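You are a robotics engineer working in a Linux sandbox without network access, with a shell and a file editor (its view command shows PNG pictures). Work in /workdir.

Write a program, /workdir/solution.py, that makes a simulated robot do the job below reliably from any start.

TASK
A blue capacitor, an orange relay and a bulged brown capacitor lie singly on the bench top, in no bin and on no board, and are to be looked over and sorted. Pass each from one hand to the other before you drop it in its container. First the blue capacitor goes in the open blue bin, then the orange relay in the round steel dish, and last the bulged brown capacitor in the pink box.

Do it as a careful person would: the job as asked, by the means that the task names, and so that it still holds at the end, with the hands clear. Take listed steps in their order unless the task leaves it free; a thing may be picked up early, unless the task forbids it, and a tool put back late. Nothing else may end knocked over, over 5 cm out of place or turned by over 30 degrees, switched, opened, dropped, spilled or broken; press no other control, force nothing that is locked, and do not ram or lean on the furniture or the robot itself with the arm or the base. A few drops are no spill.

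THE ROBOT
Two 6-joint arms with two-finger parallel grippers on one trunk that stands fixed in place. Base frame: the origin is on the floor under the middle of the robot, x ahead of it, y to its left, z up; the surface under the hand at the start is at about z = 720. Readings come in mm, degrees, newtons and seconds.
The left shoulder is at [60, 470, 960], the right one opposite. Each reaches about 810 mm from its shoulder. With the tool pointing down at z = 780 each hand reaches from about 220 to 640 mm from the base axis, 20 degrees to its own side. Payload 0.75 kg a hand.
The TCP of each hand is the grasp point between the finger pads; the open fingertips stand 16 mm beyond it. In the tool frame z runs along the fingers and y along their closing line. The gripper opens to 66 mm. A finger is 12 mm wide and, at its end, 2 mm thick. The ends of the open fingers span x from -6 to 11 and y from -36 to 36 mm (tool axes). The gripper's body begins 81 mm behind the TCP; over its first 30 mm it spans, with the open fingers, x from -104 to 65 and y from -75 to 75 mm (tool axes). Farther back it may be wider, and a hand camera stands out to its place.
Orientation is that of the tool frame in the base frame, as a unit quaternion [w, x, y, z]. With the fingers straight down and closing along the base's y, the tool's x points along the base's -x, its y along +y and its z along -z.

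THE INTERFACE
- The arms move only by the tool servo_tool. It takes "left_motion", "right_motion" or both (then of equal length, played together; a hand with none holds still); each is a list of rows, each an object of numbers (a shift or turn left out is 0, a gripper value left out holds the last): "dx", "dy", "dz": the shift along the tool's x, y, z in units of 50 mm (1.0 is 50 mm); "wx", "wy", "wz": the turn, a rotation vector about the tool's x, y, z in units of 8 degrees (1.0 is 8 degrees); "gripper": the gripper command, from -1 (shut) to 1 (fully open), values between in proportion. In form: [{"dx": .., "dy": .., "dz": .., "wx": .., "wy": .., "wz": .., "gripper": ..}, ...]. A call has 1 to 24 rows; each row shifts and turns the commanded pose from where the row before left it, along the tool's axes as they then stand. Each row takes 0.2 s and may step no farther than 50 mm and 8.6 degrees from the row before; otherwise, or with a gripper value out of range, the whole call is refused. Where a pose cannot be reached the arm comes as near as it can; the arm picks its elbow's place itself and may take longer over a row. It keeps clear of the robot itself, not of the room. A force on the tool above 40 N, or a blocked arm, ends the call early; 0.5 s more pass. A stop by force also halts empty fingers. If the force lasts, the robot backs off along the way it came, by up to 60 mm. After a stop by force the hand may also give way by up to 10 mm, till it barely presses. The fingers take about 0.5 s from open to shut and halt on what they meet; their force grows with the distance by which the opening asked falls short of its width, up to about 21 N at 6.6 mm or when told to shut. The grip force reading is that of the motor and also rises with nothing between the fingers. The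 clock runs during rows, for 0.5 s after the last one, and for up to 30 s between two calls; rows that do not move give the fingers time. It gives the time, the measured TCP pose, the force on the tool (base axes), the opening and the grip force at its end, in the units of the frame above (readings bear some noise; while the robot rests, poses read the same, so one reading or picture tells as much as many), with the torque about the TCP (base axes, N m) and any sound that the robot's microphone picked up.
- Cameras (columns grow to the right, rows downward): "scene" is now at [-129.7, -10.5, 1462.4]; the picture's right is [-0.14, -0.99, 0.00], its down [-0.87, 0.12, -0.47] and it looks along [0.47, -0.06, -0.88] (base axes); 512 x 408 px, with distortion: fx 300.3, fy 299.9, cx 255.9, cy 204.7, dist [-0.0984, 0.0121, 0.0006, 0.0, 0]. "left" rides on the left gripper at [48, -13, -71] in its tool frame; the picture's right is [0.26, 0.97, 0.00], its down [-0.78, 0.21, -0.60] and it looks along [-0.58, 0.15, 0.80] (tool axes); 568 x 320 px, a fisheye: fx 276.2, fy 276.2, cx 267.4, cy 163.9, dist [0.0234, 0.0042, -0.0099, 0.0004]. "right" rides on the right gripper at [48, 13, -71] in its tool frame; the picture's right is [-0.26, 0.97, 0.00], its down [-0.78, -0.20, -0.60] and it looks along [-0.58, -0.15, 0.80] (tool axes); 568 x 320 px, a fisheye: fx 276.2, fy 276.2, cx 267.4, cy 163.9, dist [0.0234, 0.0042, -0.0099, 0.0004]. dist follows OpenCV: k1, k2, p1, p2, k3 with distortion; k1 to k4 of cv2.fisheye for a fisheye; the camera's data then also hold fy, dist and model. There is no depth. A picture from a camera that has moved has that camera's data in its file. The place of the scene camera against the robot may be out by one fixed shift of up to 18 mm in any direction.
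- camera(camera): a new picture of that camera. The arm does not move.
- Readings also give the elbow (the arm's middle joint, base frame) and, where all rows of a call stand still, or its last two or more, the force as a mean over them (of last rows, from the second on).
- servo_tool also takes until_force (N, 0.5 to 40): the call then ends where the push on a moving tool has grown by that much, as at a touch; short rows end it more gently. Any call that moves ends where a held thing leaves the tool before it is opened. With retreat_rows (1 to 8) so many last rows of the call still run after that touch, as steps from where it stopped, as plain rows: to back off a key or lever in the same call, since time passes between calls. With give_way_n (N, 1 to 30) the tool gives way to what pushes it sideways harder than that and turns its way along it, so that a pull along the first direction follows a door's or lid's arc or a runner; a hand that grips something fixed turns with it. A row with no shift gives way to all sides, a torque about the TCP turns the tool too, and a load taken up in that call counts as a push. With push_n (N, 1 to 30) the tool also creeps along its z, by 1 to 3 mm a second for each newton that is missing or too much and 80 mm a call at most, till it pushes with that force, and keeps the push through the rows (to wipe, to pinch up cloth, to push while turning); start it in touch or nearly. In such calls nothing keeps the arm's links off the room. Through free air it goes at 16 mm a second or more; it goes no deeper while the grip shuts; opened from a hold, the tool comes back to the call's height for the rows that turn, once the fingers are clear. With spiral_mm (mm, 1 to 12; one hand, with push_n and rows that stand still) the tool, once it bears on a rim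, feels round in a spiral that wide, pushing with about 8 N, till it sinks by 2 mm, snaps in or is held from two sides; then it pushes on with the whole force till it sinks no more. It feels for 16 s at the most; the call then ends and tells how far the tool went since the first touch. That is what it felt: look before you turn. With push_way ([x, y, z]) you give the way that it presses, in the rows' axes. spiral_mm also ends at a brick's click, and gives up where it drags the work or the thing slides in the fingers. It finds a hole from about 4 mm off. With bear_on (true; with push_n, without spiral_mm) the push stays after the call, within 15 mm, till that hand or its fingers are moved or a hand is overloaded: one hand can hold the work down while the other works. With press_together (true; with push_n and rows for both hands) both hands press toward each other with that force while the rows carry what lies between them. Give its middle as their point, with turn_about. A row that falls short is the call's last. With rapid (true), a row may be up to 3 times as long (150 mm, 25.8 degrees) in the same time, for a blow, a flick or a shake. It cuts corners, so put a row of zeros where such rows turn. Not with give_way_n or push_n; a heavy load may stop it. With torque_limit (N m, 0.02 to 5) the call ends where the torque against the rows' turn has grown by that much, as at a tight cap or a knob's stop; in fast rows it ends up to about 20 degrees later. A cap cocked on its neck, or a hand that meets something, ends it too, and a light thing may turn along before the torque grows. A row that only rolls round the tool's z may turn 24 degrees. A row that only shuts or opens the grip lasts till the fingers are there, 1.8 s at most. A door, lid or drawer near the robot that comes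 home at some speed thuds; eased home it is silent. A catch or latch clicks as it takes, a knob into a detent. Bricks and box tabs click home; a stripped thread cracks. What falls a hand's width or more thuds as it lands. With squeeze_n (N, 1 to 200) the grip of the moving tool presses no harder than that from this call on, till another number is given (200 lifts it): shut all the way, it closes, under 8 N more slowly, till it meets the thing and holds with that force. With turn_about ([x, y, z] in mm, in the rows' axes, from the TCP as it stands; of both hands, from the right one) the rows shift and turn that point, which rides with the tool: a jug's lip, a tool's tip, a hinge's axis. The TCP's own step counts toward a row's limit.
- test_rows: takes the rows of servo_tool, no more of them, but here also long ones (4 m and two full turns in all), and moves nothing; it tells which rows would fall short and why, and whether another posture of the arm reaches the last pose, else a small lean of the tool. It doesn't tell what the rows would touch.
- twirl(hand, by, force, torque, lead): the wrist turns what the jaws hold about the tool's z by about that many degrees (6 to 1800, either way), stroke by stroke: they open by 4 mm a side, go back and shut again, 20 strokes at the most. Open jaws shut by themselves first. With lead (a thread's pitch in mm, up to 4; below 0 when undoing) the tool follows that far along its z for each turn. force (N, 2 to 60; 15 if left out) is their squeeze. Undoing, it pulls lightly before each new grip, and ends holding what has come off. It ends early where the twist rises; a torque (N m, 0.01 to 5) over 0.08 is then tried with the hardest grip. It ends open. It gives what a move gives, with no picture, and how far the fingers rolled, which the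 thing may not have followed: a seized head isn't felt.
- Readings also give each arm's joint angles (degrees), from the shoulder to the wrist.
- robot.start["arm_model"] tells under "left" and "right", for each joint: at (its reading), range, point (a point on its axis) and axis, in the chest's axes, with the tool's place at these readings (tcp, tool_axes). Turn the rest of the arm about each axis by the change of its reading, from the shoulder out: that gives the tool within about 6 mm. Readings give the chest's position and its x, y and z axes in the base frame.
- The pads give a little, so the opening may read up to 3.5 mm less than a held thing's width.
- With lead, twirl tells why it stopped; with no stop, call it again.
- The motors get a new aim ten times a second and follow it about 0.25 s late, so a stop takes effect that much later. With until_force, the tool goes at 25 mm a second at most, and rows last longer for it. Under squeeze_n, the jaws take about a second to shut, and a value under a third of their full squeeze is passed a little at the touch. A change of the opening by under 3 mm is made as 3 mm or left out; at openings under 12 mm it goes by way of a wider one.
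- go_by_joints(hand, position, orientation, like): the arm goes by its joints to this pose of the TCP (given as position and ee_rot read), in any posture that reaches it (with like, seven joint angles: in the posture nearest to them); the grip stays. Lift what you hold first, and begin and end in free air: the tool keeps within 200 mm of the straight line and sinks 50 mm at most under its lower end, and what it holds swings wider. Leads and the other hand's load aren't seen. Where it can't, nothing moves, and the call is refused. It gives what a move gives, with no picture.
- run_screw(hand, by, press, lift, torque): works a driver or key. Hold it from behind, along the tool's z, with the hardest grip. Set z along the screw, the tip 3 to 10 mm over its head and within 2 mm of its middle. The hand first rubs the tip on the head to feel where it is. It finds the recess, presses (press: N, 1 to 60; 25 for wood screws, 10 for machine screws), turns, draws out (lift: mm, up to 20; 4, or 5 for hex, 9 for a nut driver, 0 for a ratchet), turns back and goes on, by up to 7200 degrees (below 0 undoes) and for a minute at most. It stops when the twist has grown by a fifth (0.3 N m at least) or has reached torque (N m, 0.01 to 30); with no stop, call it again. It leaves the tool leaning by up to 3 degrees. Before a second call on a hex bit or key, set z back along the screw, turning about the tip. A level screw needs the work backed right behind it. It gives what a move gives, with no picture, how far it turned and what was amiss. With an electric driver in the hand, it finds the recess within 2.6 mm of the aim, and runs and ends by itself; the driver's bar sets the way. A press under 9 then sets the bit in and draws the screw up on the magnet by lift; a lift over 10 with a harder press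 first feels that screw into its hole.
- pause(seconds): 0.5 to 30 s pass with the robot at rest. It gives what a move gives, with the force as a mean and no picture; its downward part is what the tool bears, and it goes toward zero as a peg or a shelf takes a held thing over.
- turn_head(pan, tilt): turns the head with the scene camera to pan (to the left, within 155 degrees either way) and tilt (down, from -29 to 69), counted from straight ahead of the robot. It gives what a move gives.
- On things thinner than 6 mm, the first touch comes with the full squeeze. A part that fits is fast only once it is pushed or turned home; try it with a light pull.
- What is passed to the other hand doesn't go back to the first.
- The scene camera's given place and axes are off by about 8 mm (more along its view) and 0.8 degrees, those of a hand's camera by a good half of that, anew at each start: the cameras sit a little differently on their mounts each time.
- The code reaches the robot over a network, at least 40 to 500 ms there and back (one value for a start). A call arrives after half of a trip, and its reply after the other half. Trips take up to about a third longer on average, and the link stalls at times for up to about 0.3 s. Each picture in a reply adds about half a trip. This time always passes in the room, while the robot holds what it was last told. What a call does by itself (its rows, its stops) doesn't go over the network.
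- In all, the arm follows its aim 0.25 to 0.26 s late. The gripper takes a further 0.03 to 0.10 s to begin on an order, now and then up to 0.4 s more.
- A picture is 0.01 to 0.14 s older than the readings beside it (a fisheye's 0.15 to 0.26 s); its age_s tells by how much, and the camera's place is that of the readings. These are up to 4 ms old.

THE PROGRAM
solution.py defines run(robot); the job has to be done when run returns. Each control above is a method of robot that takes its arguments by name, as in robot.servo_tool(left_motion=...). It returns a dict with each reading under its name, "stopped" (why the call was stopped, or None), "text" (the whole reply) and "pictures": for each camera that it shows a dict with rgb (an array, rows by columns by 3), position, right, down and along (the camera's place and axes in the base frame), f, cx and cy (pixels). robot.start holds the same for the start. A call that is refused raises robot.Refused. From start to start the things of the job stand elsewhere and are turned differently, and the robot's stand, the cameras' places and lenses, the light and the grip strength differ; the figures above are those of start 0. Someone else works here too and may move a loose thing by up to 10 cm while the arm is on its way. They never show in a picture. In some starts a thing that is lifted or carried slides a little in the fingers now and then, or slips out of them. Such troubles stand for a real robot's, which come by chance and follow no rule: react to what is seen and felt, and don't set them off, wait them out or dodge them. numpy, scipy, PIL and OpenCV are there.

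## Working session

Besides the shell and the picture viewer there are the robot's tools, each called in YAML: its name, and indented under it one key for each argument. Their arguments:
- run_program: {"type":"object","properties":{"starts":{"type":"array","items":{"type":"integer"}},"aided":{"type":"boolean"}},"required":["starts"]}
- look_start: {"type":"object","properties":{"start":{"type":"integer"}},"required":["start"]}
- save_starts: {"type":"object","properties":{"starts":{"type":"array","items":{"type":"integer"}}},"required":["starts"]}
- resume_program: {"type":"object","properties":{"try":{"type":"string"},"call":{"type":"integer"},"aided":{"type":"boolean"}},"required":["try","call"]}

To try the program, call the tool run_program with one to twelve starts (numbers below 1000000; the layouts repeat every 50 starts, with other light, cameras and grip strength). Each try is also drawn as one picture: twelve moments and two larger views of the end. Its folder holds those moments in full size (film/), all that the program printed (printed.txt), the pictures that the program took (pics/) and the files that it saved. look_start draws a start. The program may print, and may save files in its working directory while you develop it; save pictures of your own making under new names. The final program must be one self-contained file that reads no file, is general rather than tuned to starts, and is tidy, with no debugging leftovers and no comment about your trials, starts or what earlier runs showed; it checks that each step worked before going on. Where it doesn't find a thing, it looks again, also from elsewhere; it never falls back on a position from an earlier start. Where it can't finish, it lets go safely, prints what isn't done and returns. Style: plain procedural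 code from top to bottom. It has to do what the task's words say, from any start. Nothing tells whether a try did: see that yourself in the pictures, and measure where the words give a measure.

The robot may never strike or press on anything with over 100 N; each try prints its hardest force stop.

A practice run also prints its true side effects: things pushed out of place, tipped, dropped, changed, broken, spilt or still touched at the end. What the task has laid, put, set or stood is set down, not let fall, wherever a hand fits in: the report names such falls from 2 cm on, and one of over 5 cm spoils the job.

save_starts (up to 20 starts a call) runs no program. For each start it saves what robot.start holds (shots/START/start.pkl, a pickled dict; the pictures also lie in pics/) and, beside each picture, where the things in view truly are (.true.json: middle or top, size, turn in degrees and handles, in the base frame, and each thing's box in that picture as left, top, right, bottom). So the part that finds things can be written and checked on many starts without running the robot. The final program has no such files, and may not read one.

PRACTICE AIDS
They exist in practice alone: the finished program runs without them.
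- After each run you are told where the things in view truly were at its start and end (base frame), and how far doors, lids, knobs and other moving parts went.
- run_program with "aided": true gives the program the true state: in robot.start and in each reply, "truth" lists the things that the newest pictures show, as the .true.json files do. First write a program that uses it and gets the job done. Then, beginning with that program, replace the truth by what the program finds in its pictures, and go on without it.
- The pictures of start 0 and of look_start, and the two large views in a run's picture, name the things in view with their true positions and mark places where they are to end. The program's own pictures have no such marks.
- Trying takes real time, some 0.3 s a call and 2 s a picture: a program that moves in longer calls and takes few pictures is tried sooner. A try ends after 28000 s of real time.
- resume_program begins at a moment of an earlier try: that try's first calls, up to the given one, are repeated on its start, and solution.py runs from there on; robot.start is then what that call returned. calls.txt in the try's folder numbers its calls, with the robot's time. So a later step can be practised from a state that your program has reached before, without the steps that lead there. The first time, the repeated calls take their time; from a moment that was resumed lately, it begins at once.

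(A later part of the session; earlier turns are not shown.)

View /workdir/tmp/m0.png

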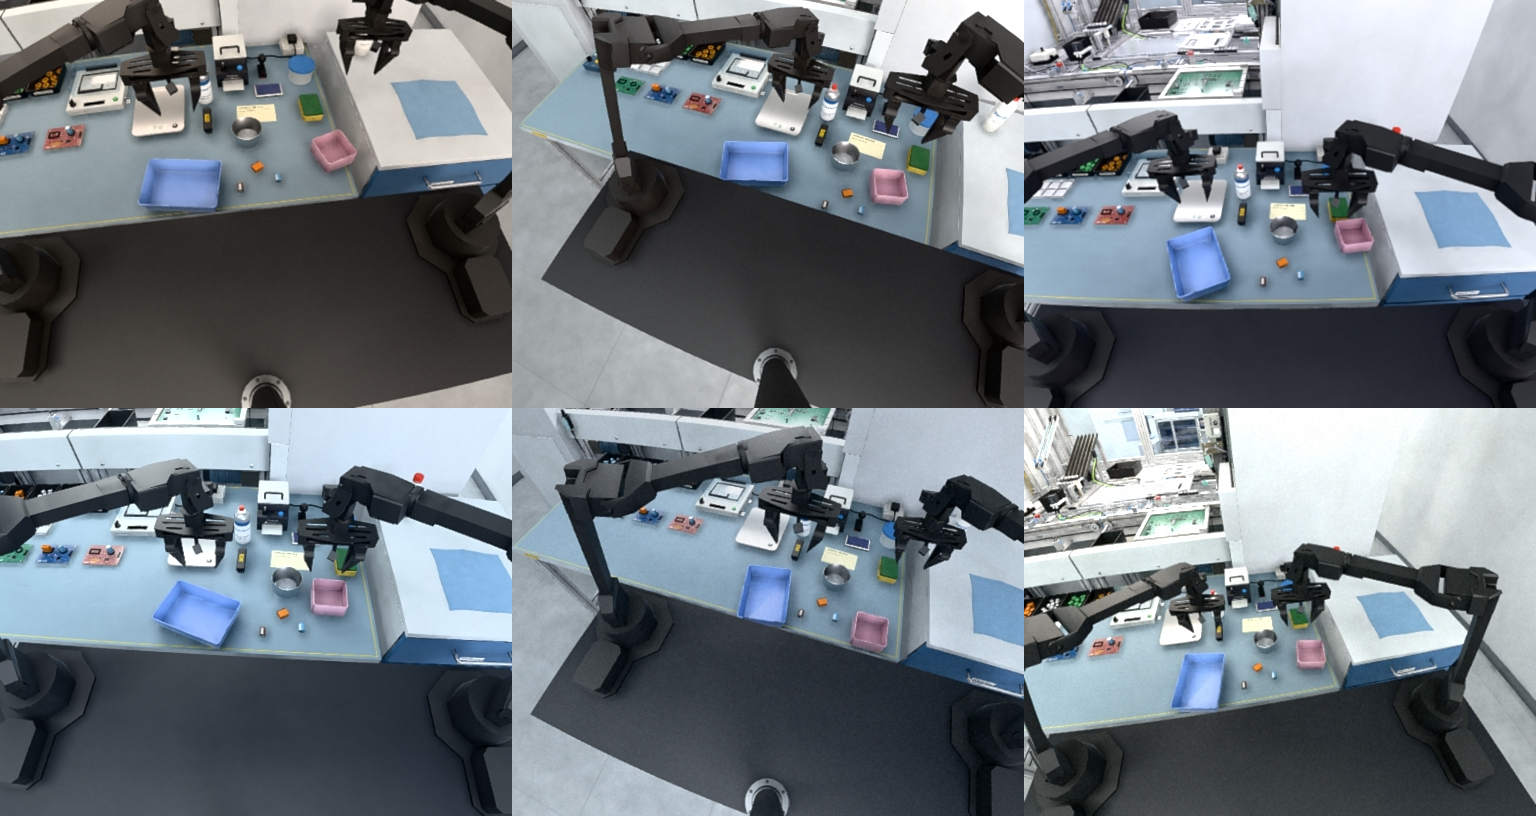

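View /workdir/tmp/m6.png

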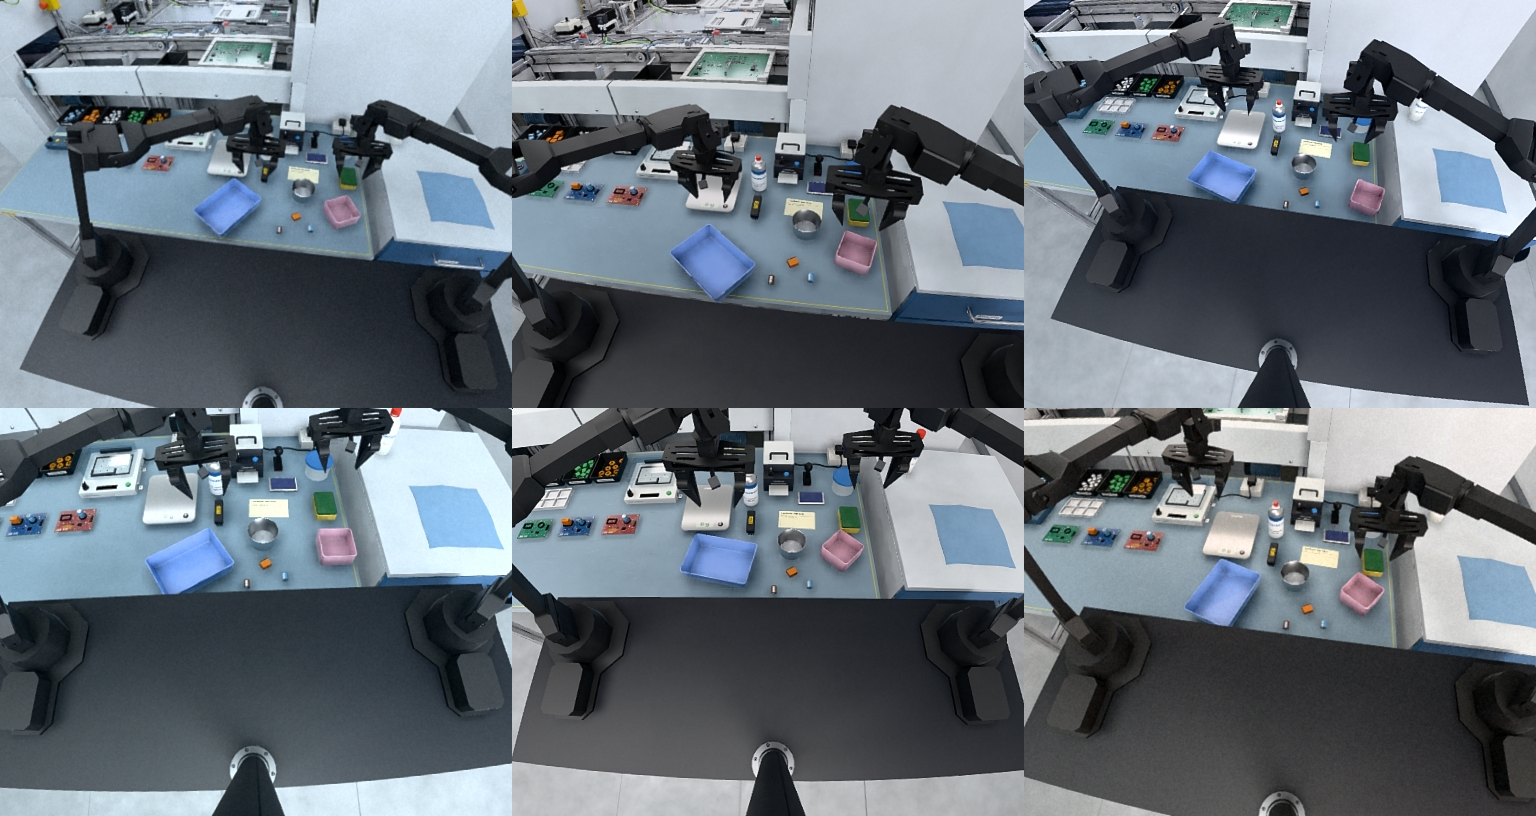

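View /workdir/tmp/m12.png

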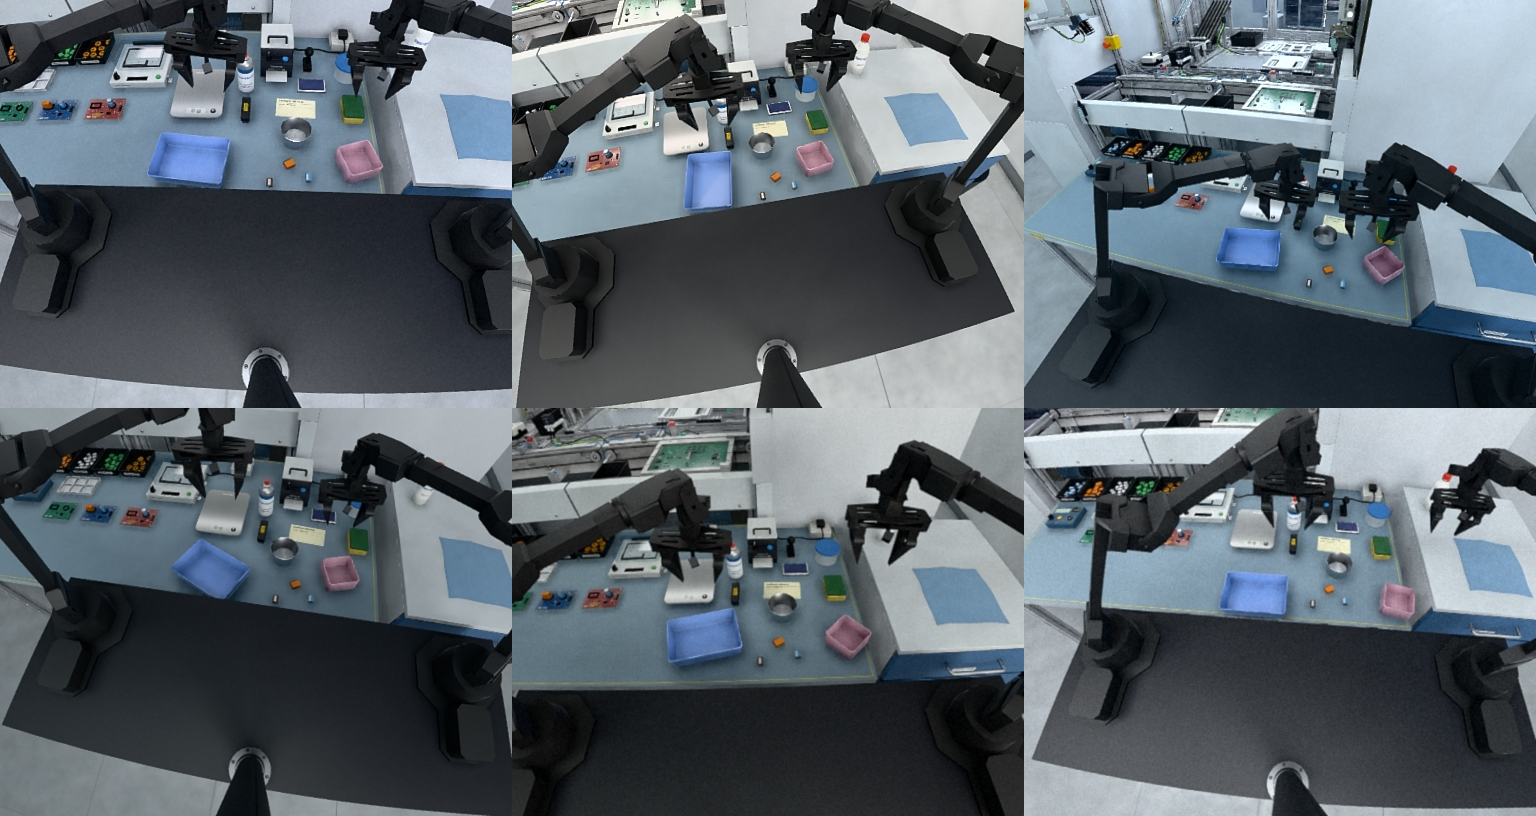

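```bash
cd /workdir; cat > solution.py <<'E'
import numpy as np, pickle
from scipy.spatial.transform import Rotation as Rot
LOG=[]
def pose(r,h):
    q=r[h+'_ee_rot']; return np.array(r[h+'_position'],float), Rot.from_quat([q[1],q[2],q[3],q[0]]).as_matrix()
def down(yaw):
    return Rot.from_euler('z',yaw,degrees=True).as_matrix()@np.diag([-1.,1,-1])
def rows(p0,R0,p1,R1,g=None,step=30,n=None):
    rv=Rot.from_matrix(R0.T@R1).as_rotvec()
    n=n or max(1,int(np.ceil(max(np.linalg.norm(p1-p0)/step,np.degrees(np.linalg.norm(rv))/8))))
    out=[];R=R0
    for i in range(n):
        d=R.T@(p1-p0)/n/50; w=np.degrees(rv)/n/8
        row=dict(dx=d[0],dy=d[1],dz=d[2],wx=w[0],wy=w[1],wz=w[2])
        if g is not None: row['gripper']=g
        out.append({k:float(v) for k,v in row.items()}); R=R@Rot.from_rotvec(rv/n).as_matrix()
    return out
def run(robot):
    np.set_printoptions(precision=1,suppress=True)
    r=robot.start; LOG.append(('start',r))
    cmd={h:pose(r,h) for h in('left','right')}
    T={t['name']:t for t in r['truth']} if isinstance(r['truth'],list) else r['truth']
    print(type(r['truth']),list(T)[:30])
    def go(h,p,R,g=None,**k):
        p=np.array(p,float)
        r=robot.servo_tool(**{h+'_motion':rows(*cmd[h],p,R,g)},**k); cmd[h]=(p,R)
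        pm,Rm=pose(r,h)
        print(h,'t',r['t'],'cmd',p,'err',pm-p,np.degrees(Rot.from_matrix(Rm@R.T).as_rotvec()),'F',r[h+'_wrist_force'],'open',r[h+'_opening'],r[h+'_grip_force'],r['stopped'],list(r['pictures']))
        LOG.append((h,r)); return r
    def cam(c):
        r=robot.camera(camera=c); LOG.append(('cam',r)); return r
    r=go('right',[326,-110,900],down(0)); print(r['text']); print(list(r))
    r=cam('right'); print(r['text']); print(list(r))
    for z in (850,800,770):
        go('right',[326,-110,z],down(0)); cam('right')
    go('right',[326,-110,800],down(90)); cam('right')
    go('right',[370,-56,800],down(30)); cam('right')
    go('right',[370,-56,770],down(30)); cam('right')
    go('right',[370,-56,800],down(120)); cam('right')
    go('right',[340,-250,950],down(0))
    go('left',[306,0,900],down(0)); cam('left')
    go('left',[306,0,800],down(0)); cam('left')
    go('left',[306,0,770],down(0)); cam('left')
    go('left',[306,0,800],down(-90)); cam('left'); cam('scene')
    pickle.dump(LOG,open('log.pkl','wb'))
E
```

```text
(no output)
```

run_program:
  starts: [0]
  aided: true

```text
start 0: the program ran to its end; ended at 31 s after 26 calls; force stops 0; side effects: none; picture: runs/003_start0/film.png
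truly, at the start (base frame, mm): blue capacitor middle [326.0, -110.0, 729.0], turned -90.0 degrees; blue parts bin middle [319.0, 159.0, 745.0], turned 80.0 degrees; orange relay middle [370.0, -56.0, 727.0], turned -60.0 degrees; steel dish middle [487.0, -39.0, 745.0], turned 67.0 degrees; bulged brown capacitor middle [306.0, 0.0, 729.0], turned -90.0 degrees; pink antistatic box middle [386.0, -284.0, 745.0], turned -72.0 degrees; sponge middle [580.0, -260.0, 736.0]; board brush middle [560.0, 80.0, 736.0], turned 0.0 degrees; parts scale tare button middle [554.0, 185.0, 739.0], slid to -0.0 (shut 0.0, open 2.0); flux remover spray button middle [670.0, 85.0, 862.0], slid to -0.0 (shut 0.0, open 3.0); red bottle cap middle [770.0, -470.0, 943.0], turned -90.0 degrees; blue wiping cloth middle [482.0, -642.0, 801.0], its own corners [[359.0, -516.0, 801.0], [355.0, -755.0, 802.0], [596.0, -762.0, 801.0], [601.0, -523.0, 801.0]], 100% lying open; job card middle [590.0, -80.0, 720.0], turned -93.0 degrees; flux remover can middle [670.0, 85.0, 785.0], turned -90.0 degrees; tub lid middle [750.0, -260.0, 776.0], turned -90.0 degrees; cleaner bottle middle [770.0, -470.0, 874.0], turned -90.0 degrees
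truly, at the end (base frame, mm): blue capacitor middle [272.0, -129.0, 729.0], turned 131.0 degrees; blue parts bin middle [319.0, 159.0, 745.0], turned 80.0 degrees; orange relay middle [370.0, -56.0, 727.0], turned -60.0 degrees; steel dish middle [487.0, -39.0, 745.0], turned 67.0 degrees; bulged brown capacitor middle [306.0, 0.0, 729.0], turned -90.0 degrees; pink antistatic box middle [386.0, -284.0, 745.0], turned -72.0 degrees; board brush middle [560.0, 80.0, 736.0], turned 0.0 degrees; job card middle [590.0, -80.0, 720.0], turned -93.0 degrees; sponge middle [580.0, -260.0, 736.0]; flux remover can middle [670.0, 85.0, 785.0], turned -90.0 degrees; flux remover spray button middle [670.0, 85.0, 862.0], slid to -0.0 (shut 0.0, open 3.0); parts scale middle [640.0, 240.0, 729.0], turned -90.0 degrees; blue ink pad middle [690.0, -135.0, 726.0], turned -90.0 degrees; blue wiping cloth middle [482.0, -642.0, 801.0], its own corners [[359.0, -516.0, 801.0], [355.0, -755.0, 802.0], [596.0, -762.0, 801.0], [601.0, -523.0, 801.0]], 100% lying open; tub lid middle [750.0, -260.0, 776.0], turned -90.0 degrees; label printer switch middle [750.0, 13.0, 789.0], turned to 0.0 degrees (shut 0.0, open 60.0)
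truly, parts that move: parts scale tare button slides from 0 (shut) to 2 (open) mm: -0 at the start, -0 to -0 on the way, -0 at the end; flux remover spray button slides from 0 (shut) to 3 (open) mm: -0 at the start, -0 to -0 on the way, -0 at the end; print button slides from 0 (shut) to 3 (open) mm: -0 at the start, -0 to -0 on the way, -0 at the end; label printer switch turns from 0 (shut) to 60 (open) degrees: 0 at the start, 0 to 0 on the way, 0 at the end
22, -0.01]
left_opening: 66.0
left_grip_force: 0.0
left_joint angles: [52.3, 18.9, 0.0, 71.2, 0.1, 90.7, 52.2]
left_elbow: [154.0, 348.9, 1225.0]
right_position: [325.1, -114.8, 903.0]
right_ee_rot: [0.002, 0.002, 1.0, -0.003]
right_wrist_force: [-8.9, -14.1, -1.2]
right_wrist_torque: [-0.31, 0.29, -0.03]
right_opening: 66.0
right_grip_force: 0.0
right_joint angles: [53.4, 21.7, 0.0, 90.6, -0.4, 67.9, 53.7]
right_elbow: [159.1, -336.1, 1216.9]
right joints allow a turn about the tool's z of: [120.0, -220.0]
chest position: [-0.1, 0.1, 960.0]
chest axes: [[1.0, 0.0, 0.0], [0.0, 1.0, 0.0], [0.0, 0.0, 1.0]]
head pan, tilt: [-7.8, 61.8]
['stopped', 'text', 't', 'left_position', 'left_ee_rot', 'left_wrist_force', 'left_wrist_torque', 'left_opening', 'left_grip_force', 'left_joint angles', 'left_elbow', 'right_position', 'right_ee_rot', 'right_wrist_force', 'right_wrist_torque', 'right_opening', 'right_grip_force', 'right_joint angles', 'right_elbow', "right joints allow a turn about the tool's z of", 'chest position', 'chest axes', 'head pan, tilt', 'truth', 'pictures']
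taken
['stopped', 'text', 'taken', 'truth', 'pictures']
right t 3.9 cmd [ 326. -110.  850.] err [2.6 0.8 7.6] [ 0.2 -0.8 -0.2] F [2.2, 3.2, 5.6] open 66.0 0.1 None []
right t 5.5 cmd [ 326. -110.  800.] err [2.8 1.5 6.8] [ 0.2 -0.8 -0.1] F [2.5, 3.3, 5.7] open 66.0 0.0 None []
right t 6.7 cmd [ 326. -110.  770.] err [3.4 2.1 7.6] [ 0.3 -0.8  0. ] F [2.6, 3.3, 4.7] open 66.0 0.2 None []
right t 10.1 cmd [ 326. -110.  800.] err [ -1.5  -6.1 -14. ] [-1.8  0.6 -0.6] F [1.3, 2.8, -8.8] open 66.0 0.1 None []
right t 12.8 cmd [370. -56. 800.] err [ 0.2 -2.   2. ] [-0.3 -0.6  0.5] F [-12.5, -17.6, 1.8] open 66.0 0.0 None []
right t 14.0 cmd [370. -56. 770.] err [ 1.3 -0.7  5.3] [-0.5 -0.5  0.3] F [-5.9, -7.6, 4.8] open 66.0 0.0 None []
right t 17.5 cmd [370. -56. 800.] err [ -2.6  -6.1 -18.6] [-1.8  0.8 -0.2] F [1.1, 1.3, -8.8] open 66.0 0.1 None []
right t 21.5 cmd [ 340. -250.  950.] err [ 3.1  2.8 -5.3] [-0.3  0.3  0.7] F [11.8, 10.2, -1.1] open 66.0 0.0 None []
left t 23.7 cmd [306.   0. 900.] err [1.5 1.3 3.8] [-0.1 -0.1  0. ] F [4.2, -5.6, 4.6] open 66.0 0.1 None []
left t 25.5 cmd [306.   0. 800.] err [ 2.4 -1.8  8.9] [-0.7 -0.5 -0.1] F [2.2, -3.9, 5.0] open 66.0 0.1 None []
left t 26.7 cmd [306.   0. 770.] err [ 2.3 -1.9  8.5] [-0.7 -0.5 -0.1] F [2.1, -3.8, 5.1] open 66.0 0.0 None []
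left t 30.1 cmd [306.   0. 800.] err [ -1.2   5.9 -18.1] [2.  0.6 0.6] F [0.7, -0.3, -8.4] open 66.0 0.0 None []
```

View /workdir/runs/003_start0/film.png

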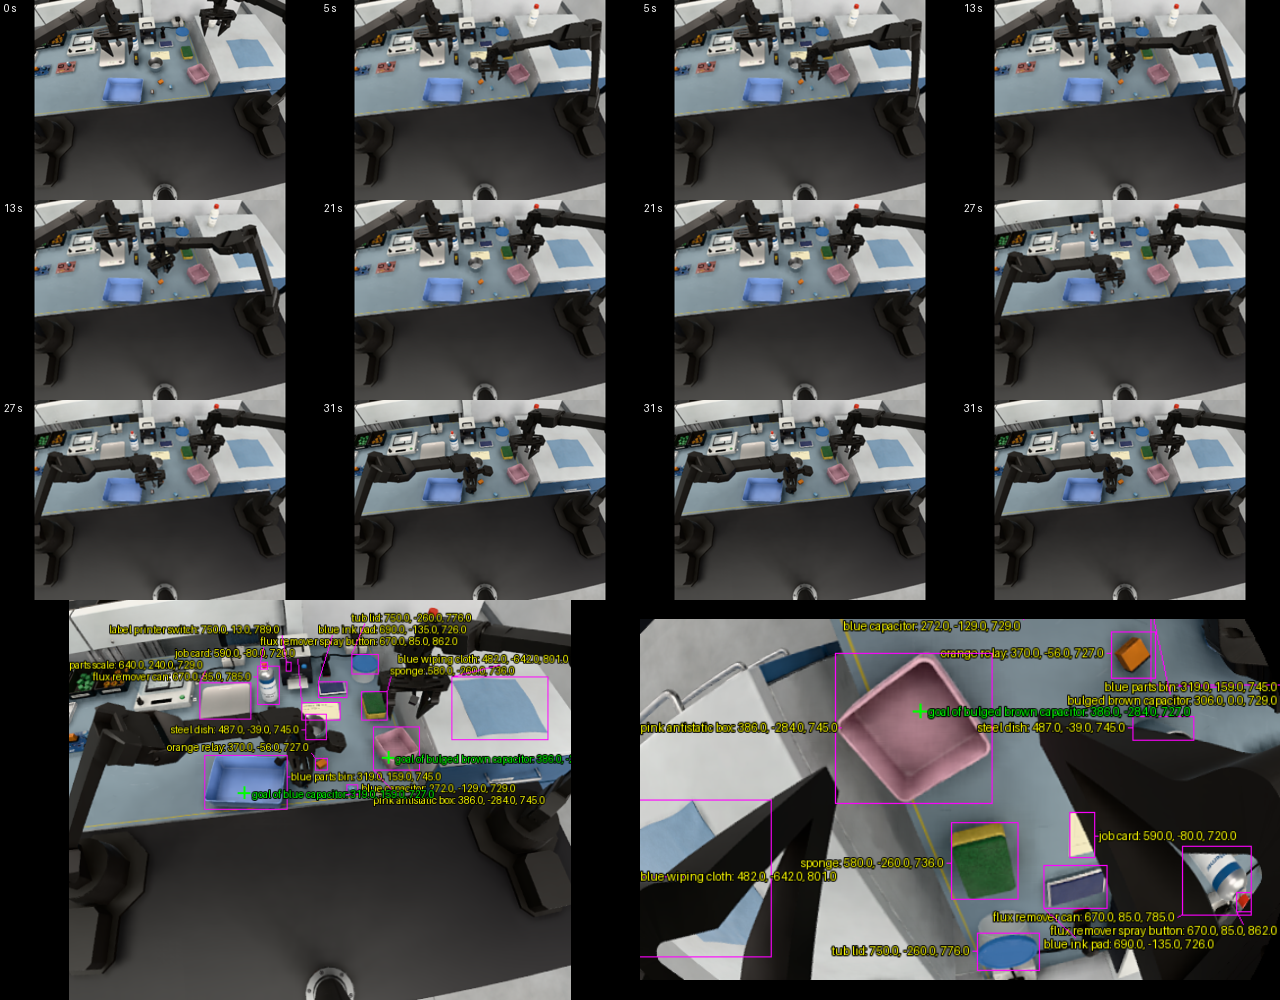

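```bash
cd /workdir; ls runs/003_start0 runs/003_start0/pics runs/003_start0/film; head -c 1200 runs/003_start0/printed.txt; cat runs/003_start0/calls.txt | cut -c1-150 | head -8
cat > tmp/mont.py <<'E'
import sys,glob,numpy as np
from PIL import Image,ImageDraw
def mont(files,out,cols=3,scale=1.0):
    ims=[Image.open(f).convert('RGB') if isinstance(f,str) else Image.fromarray(f) for f in files]
    w=int(max(i.width for i in ims)*scale);h=int(max(i.height for i in ims)*scale)
    M=Image.new('RGB',(w*cols,h*((len(ims)+cols-1)//cols)))
    for k,i in enumerate(ims):
        i=i.resize((int(i.width*scale),int(i.height*scale)),Image.LANCZOS)
        ImageDraw.Draw(i).text((3,3),files[k].split('/')[-1] if isinstance(files[k],str) else str(k),fill=(255,255,0))
        M.paste(i,(w*(k%cols),h*(k//cols)))
    M.save(out)
if __name__=='__main__':
    mont(sys.argv[4:],sys.argv[1],int(sys.argv[2]),float(sys.argv[3]))
E
python3 tmp/mont.py tmp/a.png 3 1 $(ls runs/003_start0/pics/*_right.png runs/003_start0/pics/*_left.png | grep -v 000_)
```

```text
runs/003_start0:
calls.txt
film
film.png
log.pkl
pics
printed.txt
solution.py

runs/003_start0/film:
00_0s.png
01_5s.png
02_5s.png
03_13s.png
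04_13s.png
05_21s.png
06_21s.png
07_27s.png
08_27s.png
09_31s.png
10_31s.png
11_31s.png

runs/003_start0/pics:
000_left.json
000_left.png
000_right.json
000_right.png
000_scene.json
000_scene.png
002_right.json
002_right.png
004_right.json
004_right.png
007_right.json
007_right.png
009_right.json
009_right.png
011_right.json
011_right.png
014_right.json
014_right.png
016_right.json
016_right.png
018_right.json
018_right.png
022_left.json
022_left.png
024_left.json
024_left.png
027_left.json
027_left.png
029_left.json
029_left.png
030_scene.json
030_scene.png
<class 'list'> ['blue capacitor', 'blue parts bin', 'orange relay', 'steel dish', 'bulged brown capacitor', 'pink antistatic box', 'sponge', 'board brush', 'parts scale tare button', 'flux remover spray button', 'red bottle cap', 'blue wiping cloth', 'job card', 'flux remover can', 'tub lid', 'cleaner bottle']
right t 2.5 cmd [ 326. -110.  900.] err [-0.9 -4.8  3. ] [-0.3 -0.2 -0.2] F [-8.9, -14.1, -1.2] open 66.0 0.0 None []
t: 2.5
left_position: [335.3, 113.0, 1024.4]
left_ee_rot: [-0.004, 0.001, 1.0, 0.005]
left_wrist_force: [4.3, -5.4, 4.3]
left_wrist_torque: [0.28, 0.22, -0.01]
left_opening: 66.0
left_grip_force: 0.0
left_joint angles: [52.3, 18.9, 0.0, 71.2, 0.1, 90.7, 52.2]
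left_elbow: [154.0, 348.9, 1225.0]
right_position: [325.1, -114.8, 903.0]
right_ee_rot: [0.002, 0.002, 1.0, -0.003]
right_wrist_force: [-8.9, -14.1, -1.2]
right_wrist_torque: [-0.31, 0.29, -0.03]
right_opening: 66.0
right_grip_force: 0.0
right_joint angles: [53.4, 21.7, 0.0, 90.6, -0.4, 67.9, 53.7]
right_elbow: [159.1, -336.1, 1216.9]
right joints allow a turn about the tool's z of: [120.0, -220.0]
chest position: [-0.1, 0.1, 960.0]
chest axes: [[1.0, 0.0, 0.0], [0.0, 1.0, 0.0], [0.0, 0.0, 1.0]]
head pan,1 2.5 s servo_tool
2 2.7 s camera
3 3.9 s servo_tool
4 4.2 s camera
5 5.5 s servo_tool
6 5.7 s camera
7 6.7 s servo_tool
8 7.0 s camera
```

View /workdir/tmp/a.png

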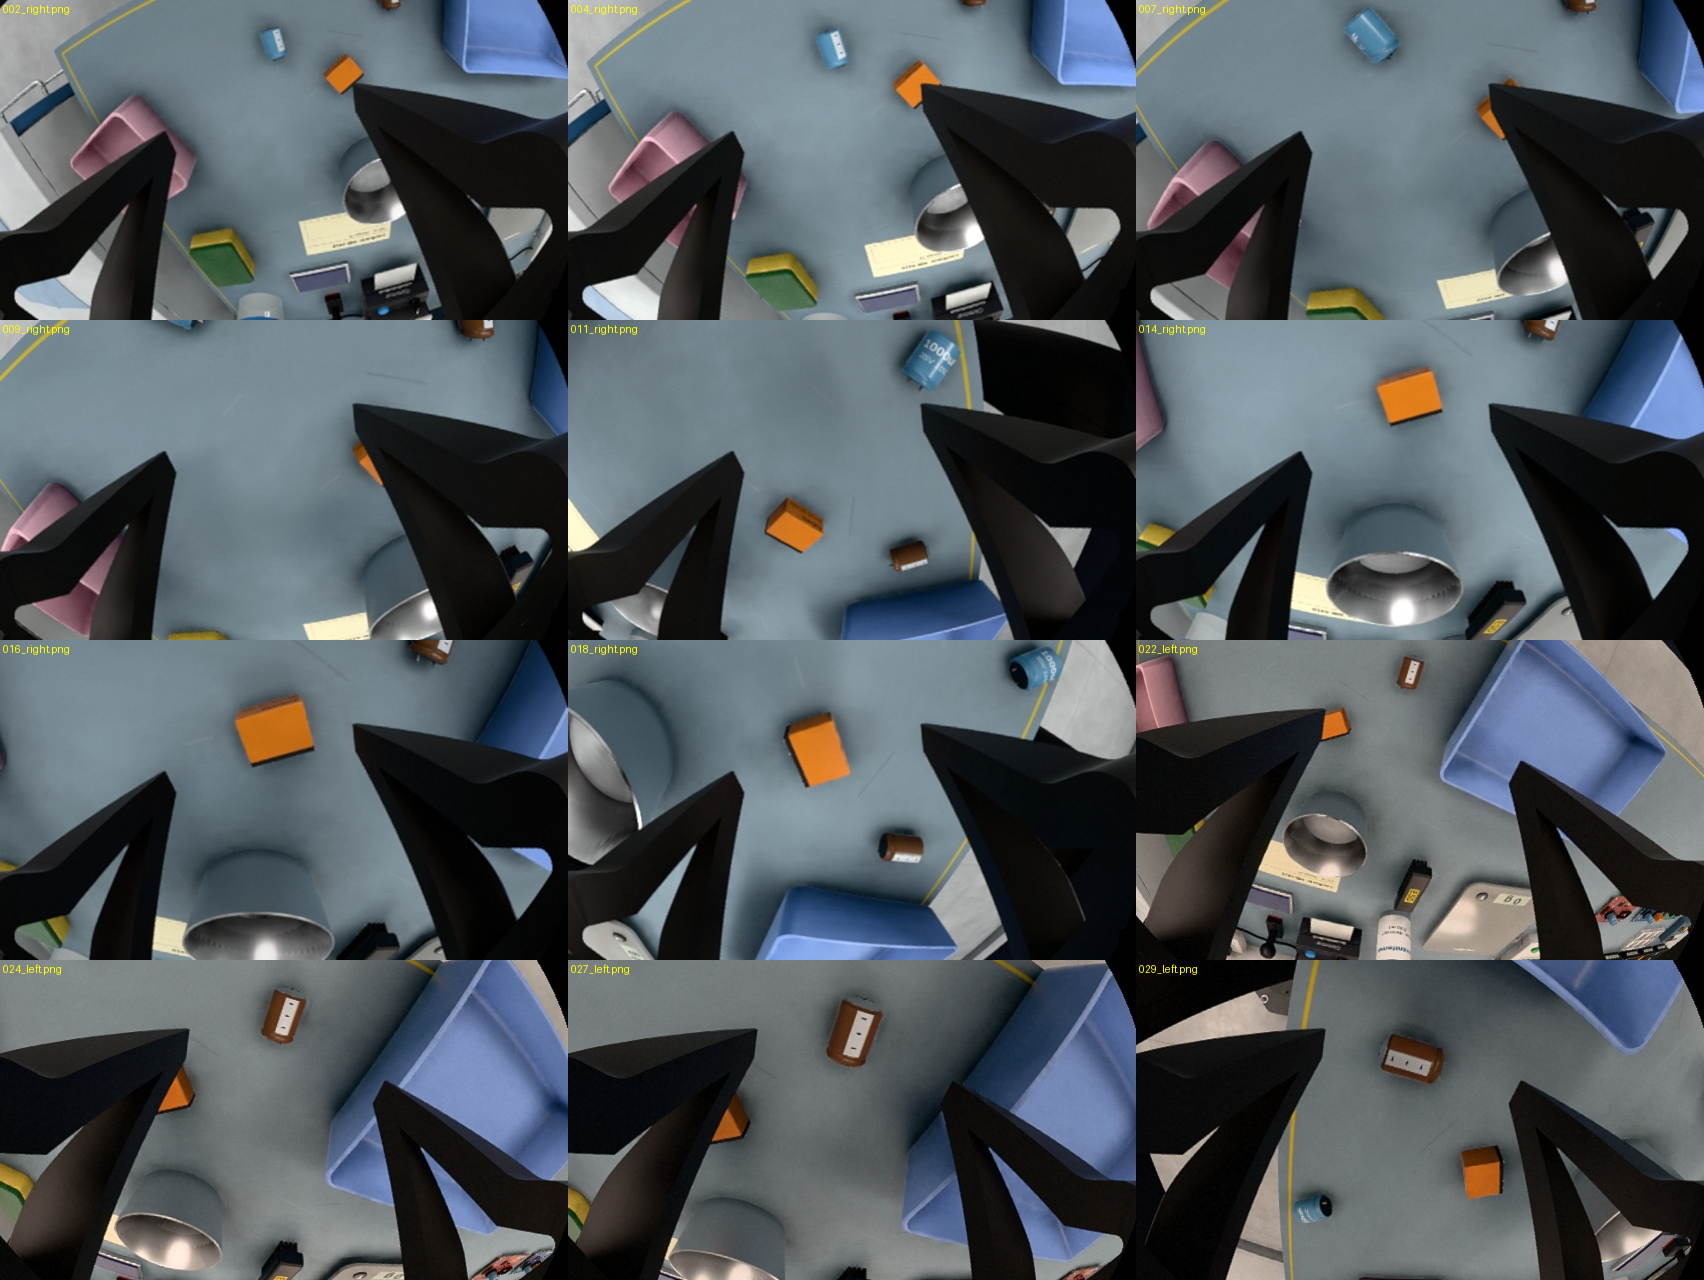

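```bash
cd /workdir; python3 -c "
from PIL import Image
P='runs/003_start0/pics/'
cr=[('007_right',236,40),('011_right',360,42),('018_right',464,40),('004_right',262,48),('016_right',274,90),('018_right',250,108),('027_left',286,72),('029_left',275,98),('018_right',334,208),('029_left',178,248)]
M=Image.new('RGB',(1500,600))
for k,(f,x,y) in enumerate(cr):
    M.paste(Image.open(P+f+'.png').crop((x-50,y-50,x+50,y+50)).resize((300,300),Image.BICUBIC),(300*(k%5),300*(k//5)))
M.save('tmp/a.png')
import pickle
L=pickle.load(open('runs/003_start0/log.pkl','rb'))
print(L[2][1]['text'],L[2][1]['taken'],[(t['name'],t.get('box')) for t in L[2][1]['truth']])
print([t['name'] for t in L[1][1]['truth']])
"
```

```text
taken  [('blue capacitor', None), ('blue parts bin', None), ('orange relay', None), ('steel dish', None), ('bulged brown capacitor', None), ('pink antistatic box', None), ('job card', None), ('sponge', None), ('board brush', None), ('parts scale tare button', None), ('flux remover spray button', None), ('blue ink pad', None), ('flux remover can', None), ('parts scale', None), ('print button', None)]
['blue capacitor', 'blue parts bin', 'orange relay', 'steel dish', 'bulged brown capacitor', 'pink antistatic box', 'job card', 'sponge', 'board brush', 'parts scale tare button', 'flux remover spray button', 'blue ink pad', 'flux remover can', 'parts scale', 'print button']
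```

View /workdir/tmp/a.png

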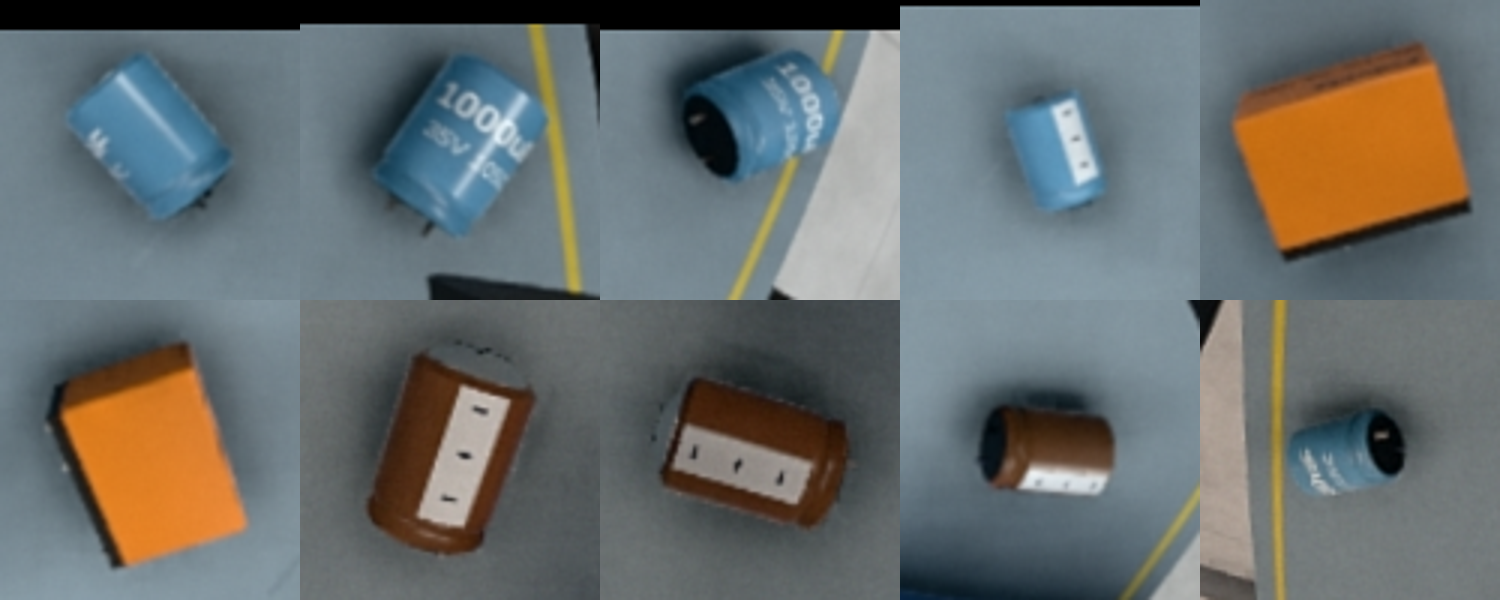

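```bash
cd /workdir; cat > tmp/geo.py <<'E'
import numpy as np, cv2, pickle, json
from scipy.spatial.transform import Rotation as Rot
np.set_printoptions(precision=2,suppress=True,linewidth=170)
def pose(r,h):
    q=r[h+'_ee_rot']; return np.array(r[h+'_position'],float), Rot.from_quat([q[1],q[2],q[3],q[0]]).as_matrix()
def axes(c): return Rot.from_matrix(np.array([c['right'],c['down'],c['along']]).T).as_matrix()
def pix(c,X):
    X=np.atleast_2d(X); k=c['dist']
    if c['model']=='fisheye':
        r=np.hypot(X[:,0],X[:,1])+1e-9; th=np.arctan2(r,X[:,2]); td=th*(1+k[0]*th**2+k[1]*th**4+k[2]*th**6+k[3]*th**8)
        x,y=X[:,0]/r*td,X[:,1]/r*td
    else:
        a,b=X[:,0]/X[:,2],X[:,1]/X[:,2]; r2=a*a+b*b; s=1+k[0]*r2+k[1]*r2**2+k[4]*r2**3
        x=a*s+2*k[2]*a*b+k[3]*(r2+2*a*a); y=b*s+k[2]*(r2+2*b*b)+2*k[3]*a*b
    return np.stack([c['cx']+c['f']*x,c['cy']+c['fy']*y],1)
def proj(c,P): return pix(c,(np.atleast_2d(P)-c['position'])@axes(c))
def rays(c,uv):
    uv=np.atleast_2d(uv).astype(float); K=np.array([[c['f'],0,c['cx']],[0,c['fy'],c['cy']],[0,0,1]])
    if c['model']=='fisheye': n=cv2.fisheye.undistortPoints(uv[:,None],K,np.array(c['dist']))[:,0]
    else: n=cv2.undistortPoints(uv[:,None],K,np.array(c['dist']))[:,0]
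    d=np.c_[n,np.ones(len(n))]; return d/np.linalg.norm(d,axis=1,keepdims=True)
E
cat > tmp/t1.py <<'E'
import sys; sys.path.insert(0,'tmp')
from geo import *
from mont import mont
L=pickle.load(open('runs/003_start0/log.pkl','rb'))
ims=[]
for k,(n,r) in enumerate(L):
    if n!='cam': last=r; continue
    for h,c in r['pictures'].items():
        if h=='scene': continue
        p,R=pose(last,h)
        if len(ims) in(0,8): print(h,R.T@(c['position']-p), R.T@axes(c))
        im=c['rgb'].copy()
        for t in r['truth']:
            if 'size' not in t: continue
            C=np.array(t['centre']);s=np.array(t['size'])
            if t['tilt']>45: s=s[[0,2,1]]
            Y=Rot.from_euler('z',t['yaw'],degrees=True).as_matrix()
            P=np.array([[a,b,1] for a,b in((-1,-1),(-1,1),(1,1),(1,-1))])*s/2@Y.T+C
            if 'capac' in t['name']: P[:,2]=C[2]
            P=np.vstack([np.linspace(P[i],P[(i+1)%4],8) for i in range(4)])
            cv2.polylines(im,[np.int32(proj(c,P)*16)],True,(255,0,0),1,cv2.LINE_AA,4)
        for x in(-6,6):
            for y in(-33,33):
                cv2.circle(im,tuple(np.int32(proj(c,p+R@[x,y,16])[0])),2,(0,255,0),-1)
        ims.append(im)
mont([ims[i] for i in (0,4,5,7,8,11)],'tmp/a.png',3)
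E
python3 tmp/t1.py
```

```text
right [ 48.68  13.78 -70.18] [[-0.25 -0.78 -0.58]
 [ 0.97 -0.2  -0.15]
 [ 0.   -0.6   0.8 ]]
left [ 46.96 -12.14 -69.77] [[ 0.26 -0.77 -0.58]
 [ 0.97  0.21  0.15]
 [ 0.   -0.6   0.8 ]]
```

View /workdir/tmp/a.png

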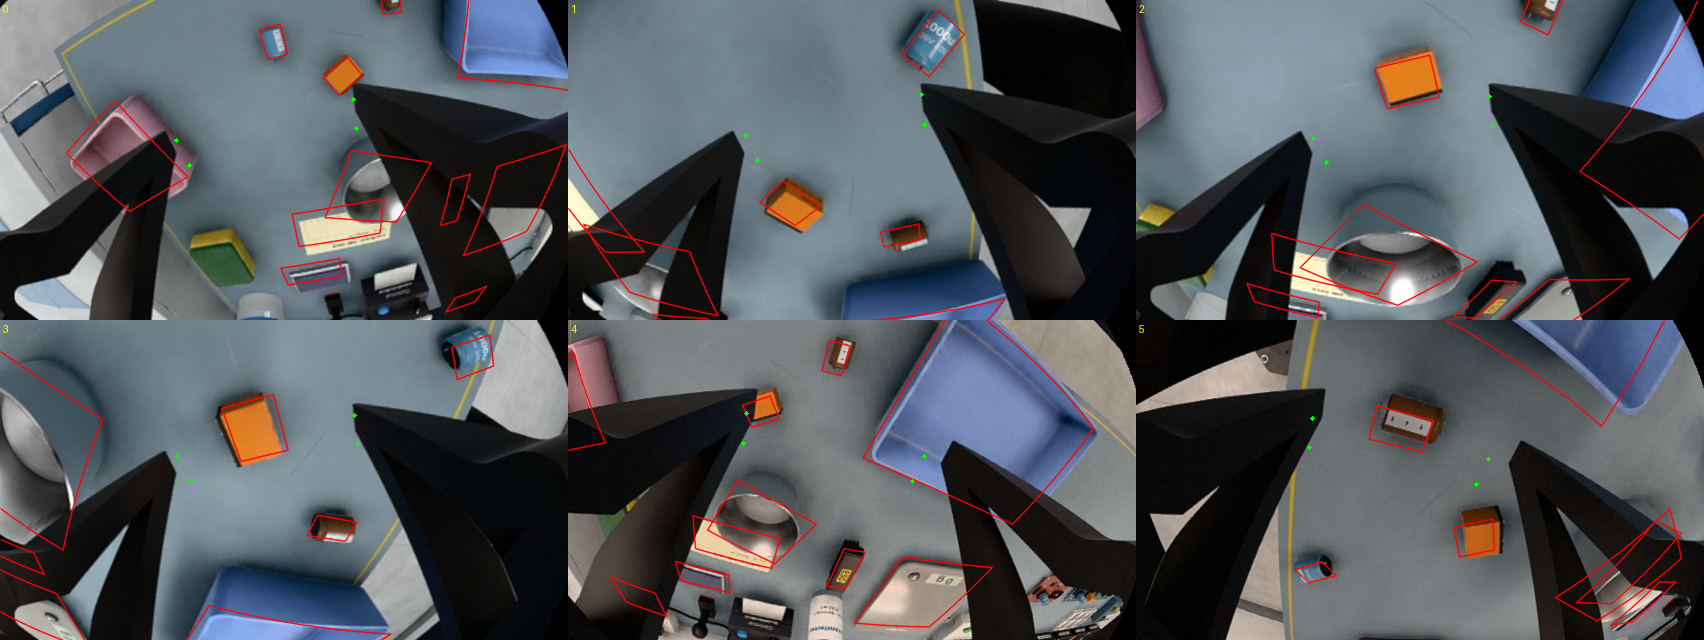

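```bash
cd /workdir; cat > tmp/t2.py <<'E'
import sys; sys.path.insert(0,'tmp')
from geo import *
from mont import mont
ims=[]
for i in range(30):
    s=pickle.load(open(f'shots/{i}/start.pkl','rb'))
    for h in('right','left'):
        c=s['pictures'][h]; p,R=pose(s,h)
        if i<8: print(i,h,R.T@(c['position']-p), (R.T@axes(c))[:,2],c['f'],c['cx'],c['cy'],c['dist'],c['rgb'].shape, s[h+'_opening'])
        if i in(1,2,3,4,5,6):
            im=c['rgb'].copy()
            for x in(-6,6):
                for y in(-33,33):
                    cv2.circle(im,tuple(np.int32(proj(c,p+R@[x,y,16])[0])),2,(0,255,0),-1)
            ims.append(im)
mont(ims[0::2]+ims[1::2],'tmp/a.png',3,0.9)
E
python3 tmp/t2.py
```

```text
0 right [ 48.41  13.17 -70.7 ] [-0.58 -0.15  0.8 ] 276.2 267.4 163.9 [ 0.02  0.   -0.01  0.  ] (320, 568, 3) 66.0
0 left [ 46.84 -11.83 -70.42] [-0.58  0.15  0.8 ] 276.2 267.4 163.9 [ 0.02  0.   -0.01  0.  ] (320, 568, 3) 66.0
1 right [ 48.36  12.13 -70.61] [-0.58 -0.15  0.8 ] 276.2 267.4 163.9 [ 0.02  0.   -0.01  0.  ] (320, 568, 3) 66.0
1 left [ 49.34 -12.13 -70.51] [-0.58  0.15  0.8 ] 276.2 267.4 163.9 [ 0.02  0.   -0.01  0.  ] (320, 568, 3) 66.0
2 right [ 47.3   12.08 -70.84] [-0.58 -0.15  0.8 ] 276.2 267.4 163.9 [ 0.02  0.   -0.01  0.  ] (320, 568, 3) 65.9
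2 left [ 49.04 -13.33 -70.42] [-0.58  0.15  0.8 ] 276.2 267.4 163.9 [ 0.02  0.   -0.01  0.  ] (320, 568, 3) 65.9
3 right [ 47.62  12.63 -70.62] [-0.58 -0.15  0.8 ] 276.2 267.4 163.9 [ 0.02  0.   -0.01  0.  ] (320, 568, 3) 66.0
3 left [ 48.42 -13.93 -70.62] [-0.58  0.15  0.8 ] 276.2 267.4 163.9 [ 0.02  0.   -0.01  0.  ] (320, 568, 3) 66.0
4 right [ 48.07  13.33 -70.83] [-0.58 -0.15  0.8 ] 276.2 267.4 163.9 [ 0.02  0.   -0.01  0.  ] (320, 568, 3) 66.0
4 left [ 46.6  -12.43 -70.52] [-0.58  0.15  0.8 ] 276.2 267.4 163.9 [ 0.02  0.   -0.01  0.  ] (320, 568, 3) 66.0
5 right [ 48.7   12.99 -70.74] [-0.57 -0.15  0.8 ] 276.2 267.4 163.9 [ 0.02  0.   -0.01  0.  ] (320, 568, 3) 65.9
5 left [ 47.14 -11.23 -70.12] [-0.58  0.15  0.8 ] 276.2 267.4 163.9 [ 0.02  0.   -0.01  0.  ] (320, 568, 3) 65.9
6 right [ 48.44  12.43 -70.82] [-0.58 -0.15  0.8 ] 276.2 267.4 163.9 [ 0.02  0.   -0.01  0.  ] (320, 568, 3) 66.0
6 left [ 48.3  -11.99 -70.43] [-0.58  0.15  0.8 ] 276.2 267.4 163.9 [ 0.02  0.   -0.01  0.  ] (320, 568, 3) 66.0
7 right [ 47.5   13.07 -70.9 ] [-0.58 -0.15  0.8 ] 276.2 267.4 163.9 [ 0.02  0.   -0.01  0.  ] (320, 568, 3) 65.9
7 left [ 47.39 -14.33 -70.53] [-0.57  0.15  0.8 ] 276.2 267.4 163.9 [ 0.02  0.   -0.01  0.  ] (320, 568, 3) 65.9
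```

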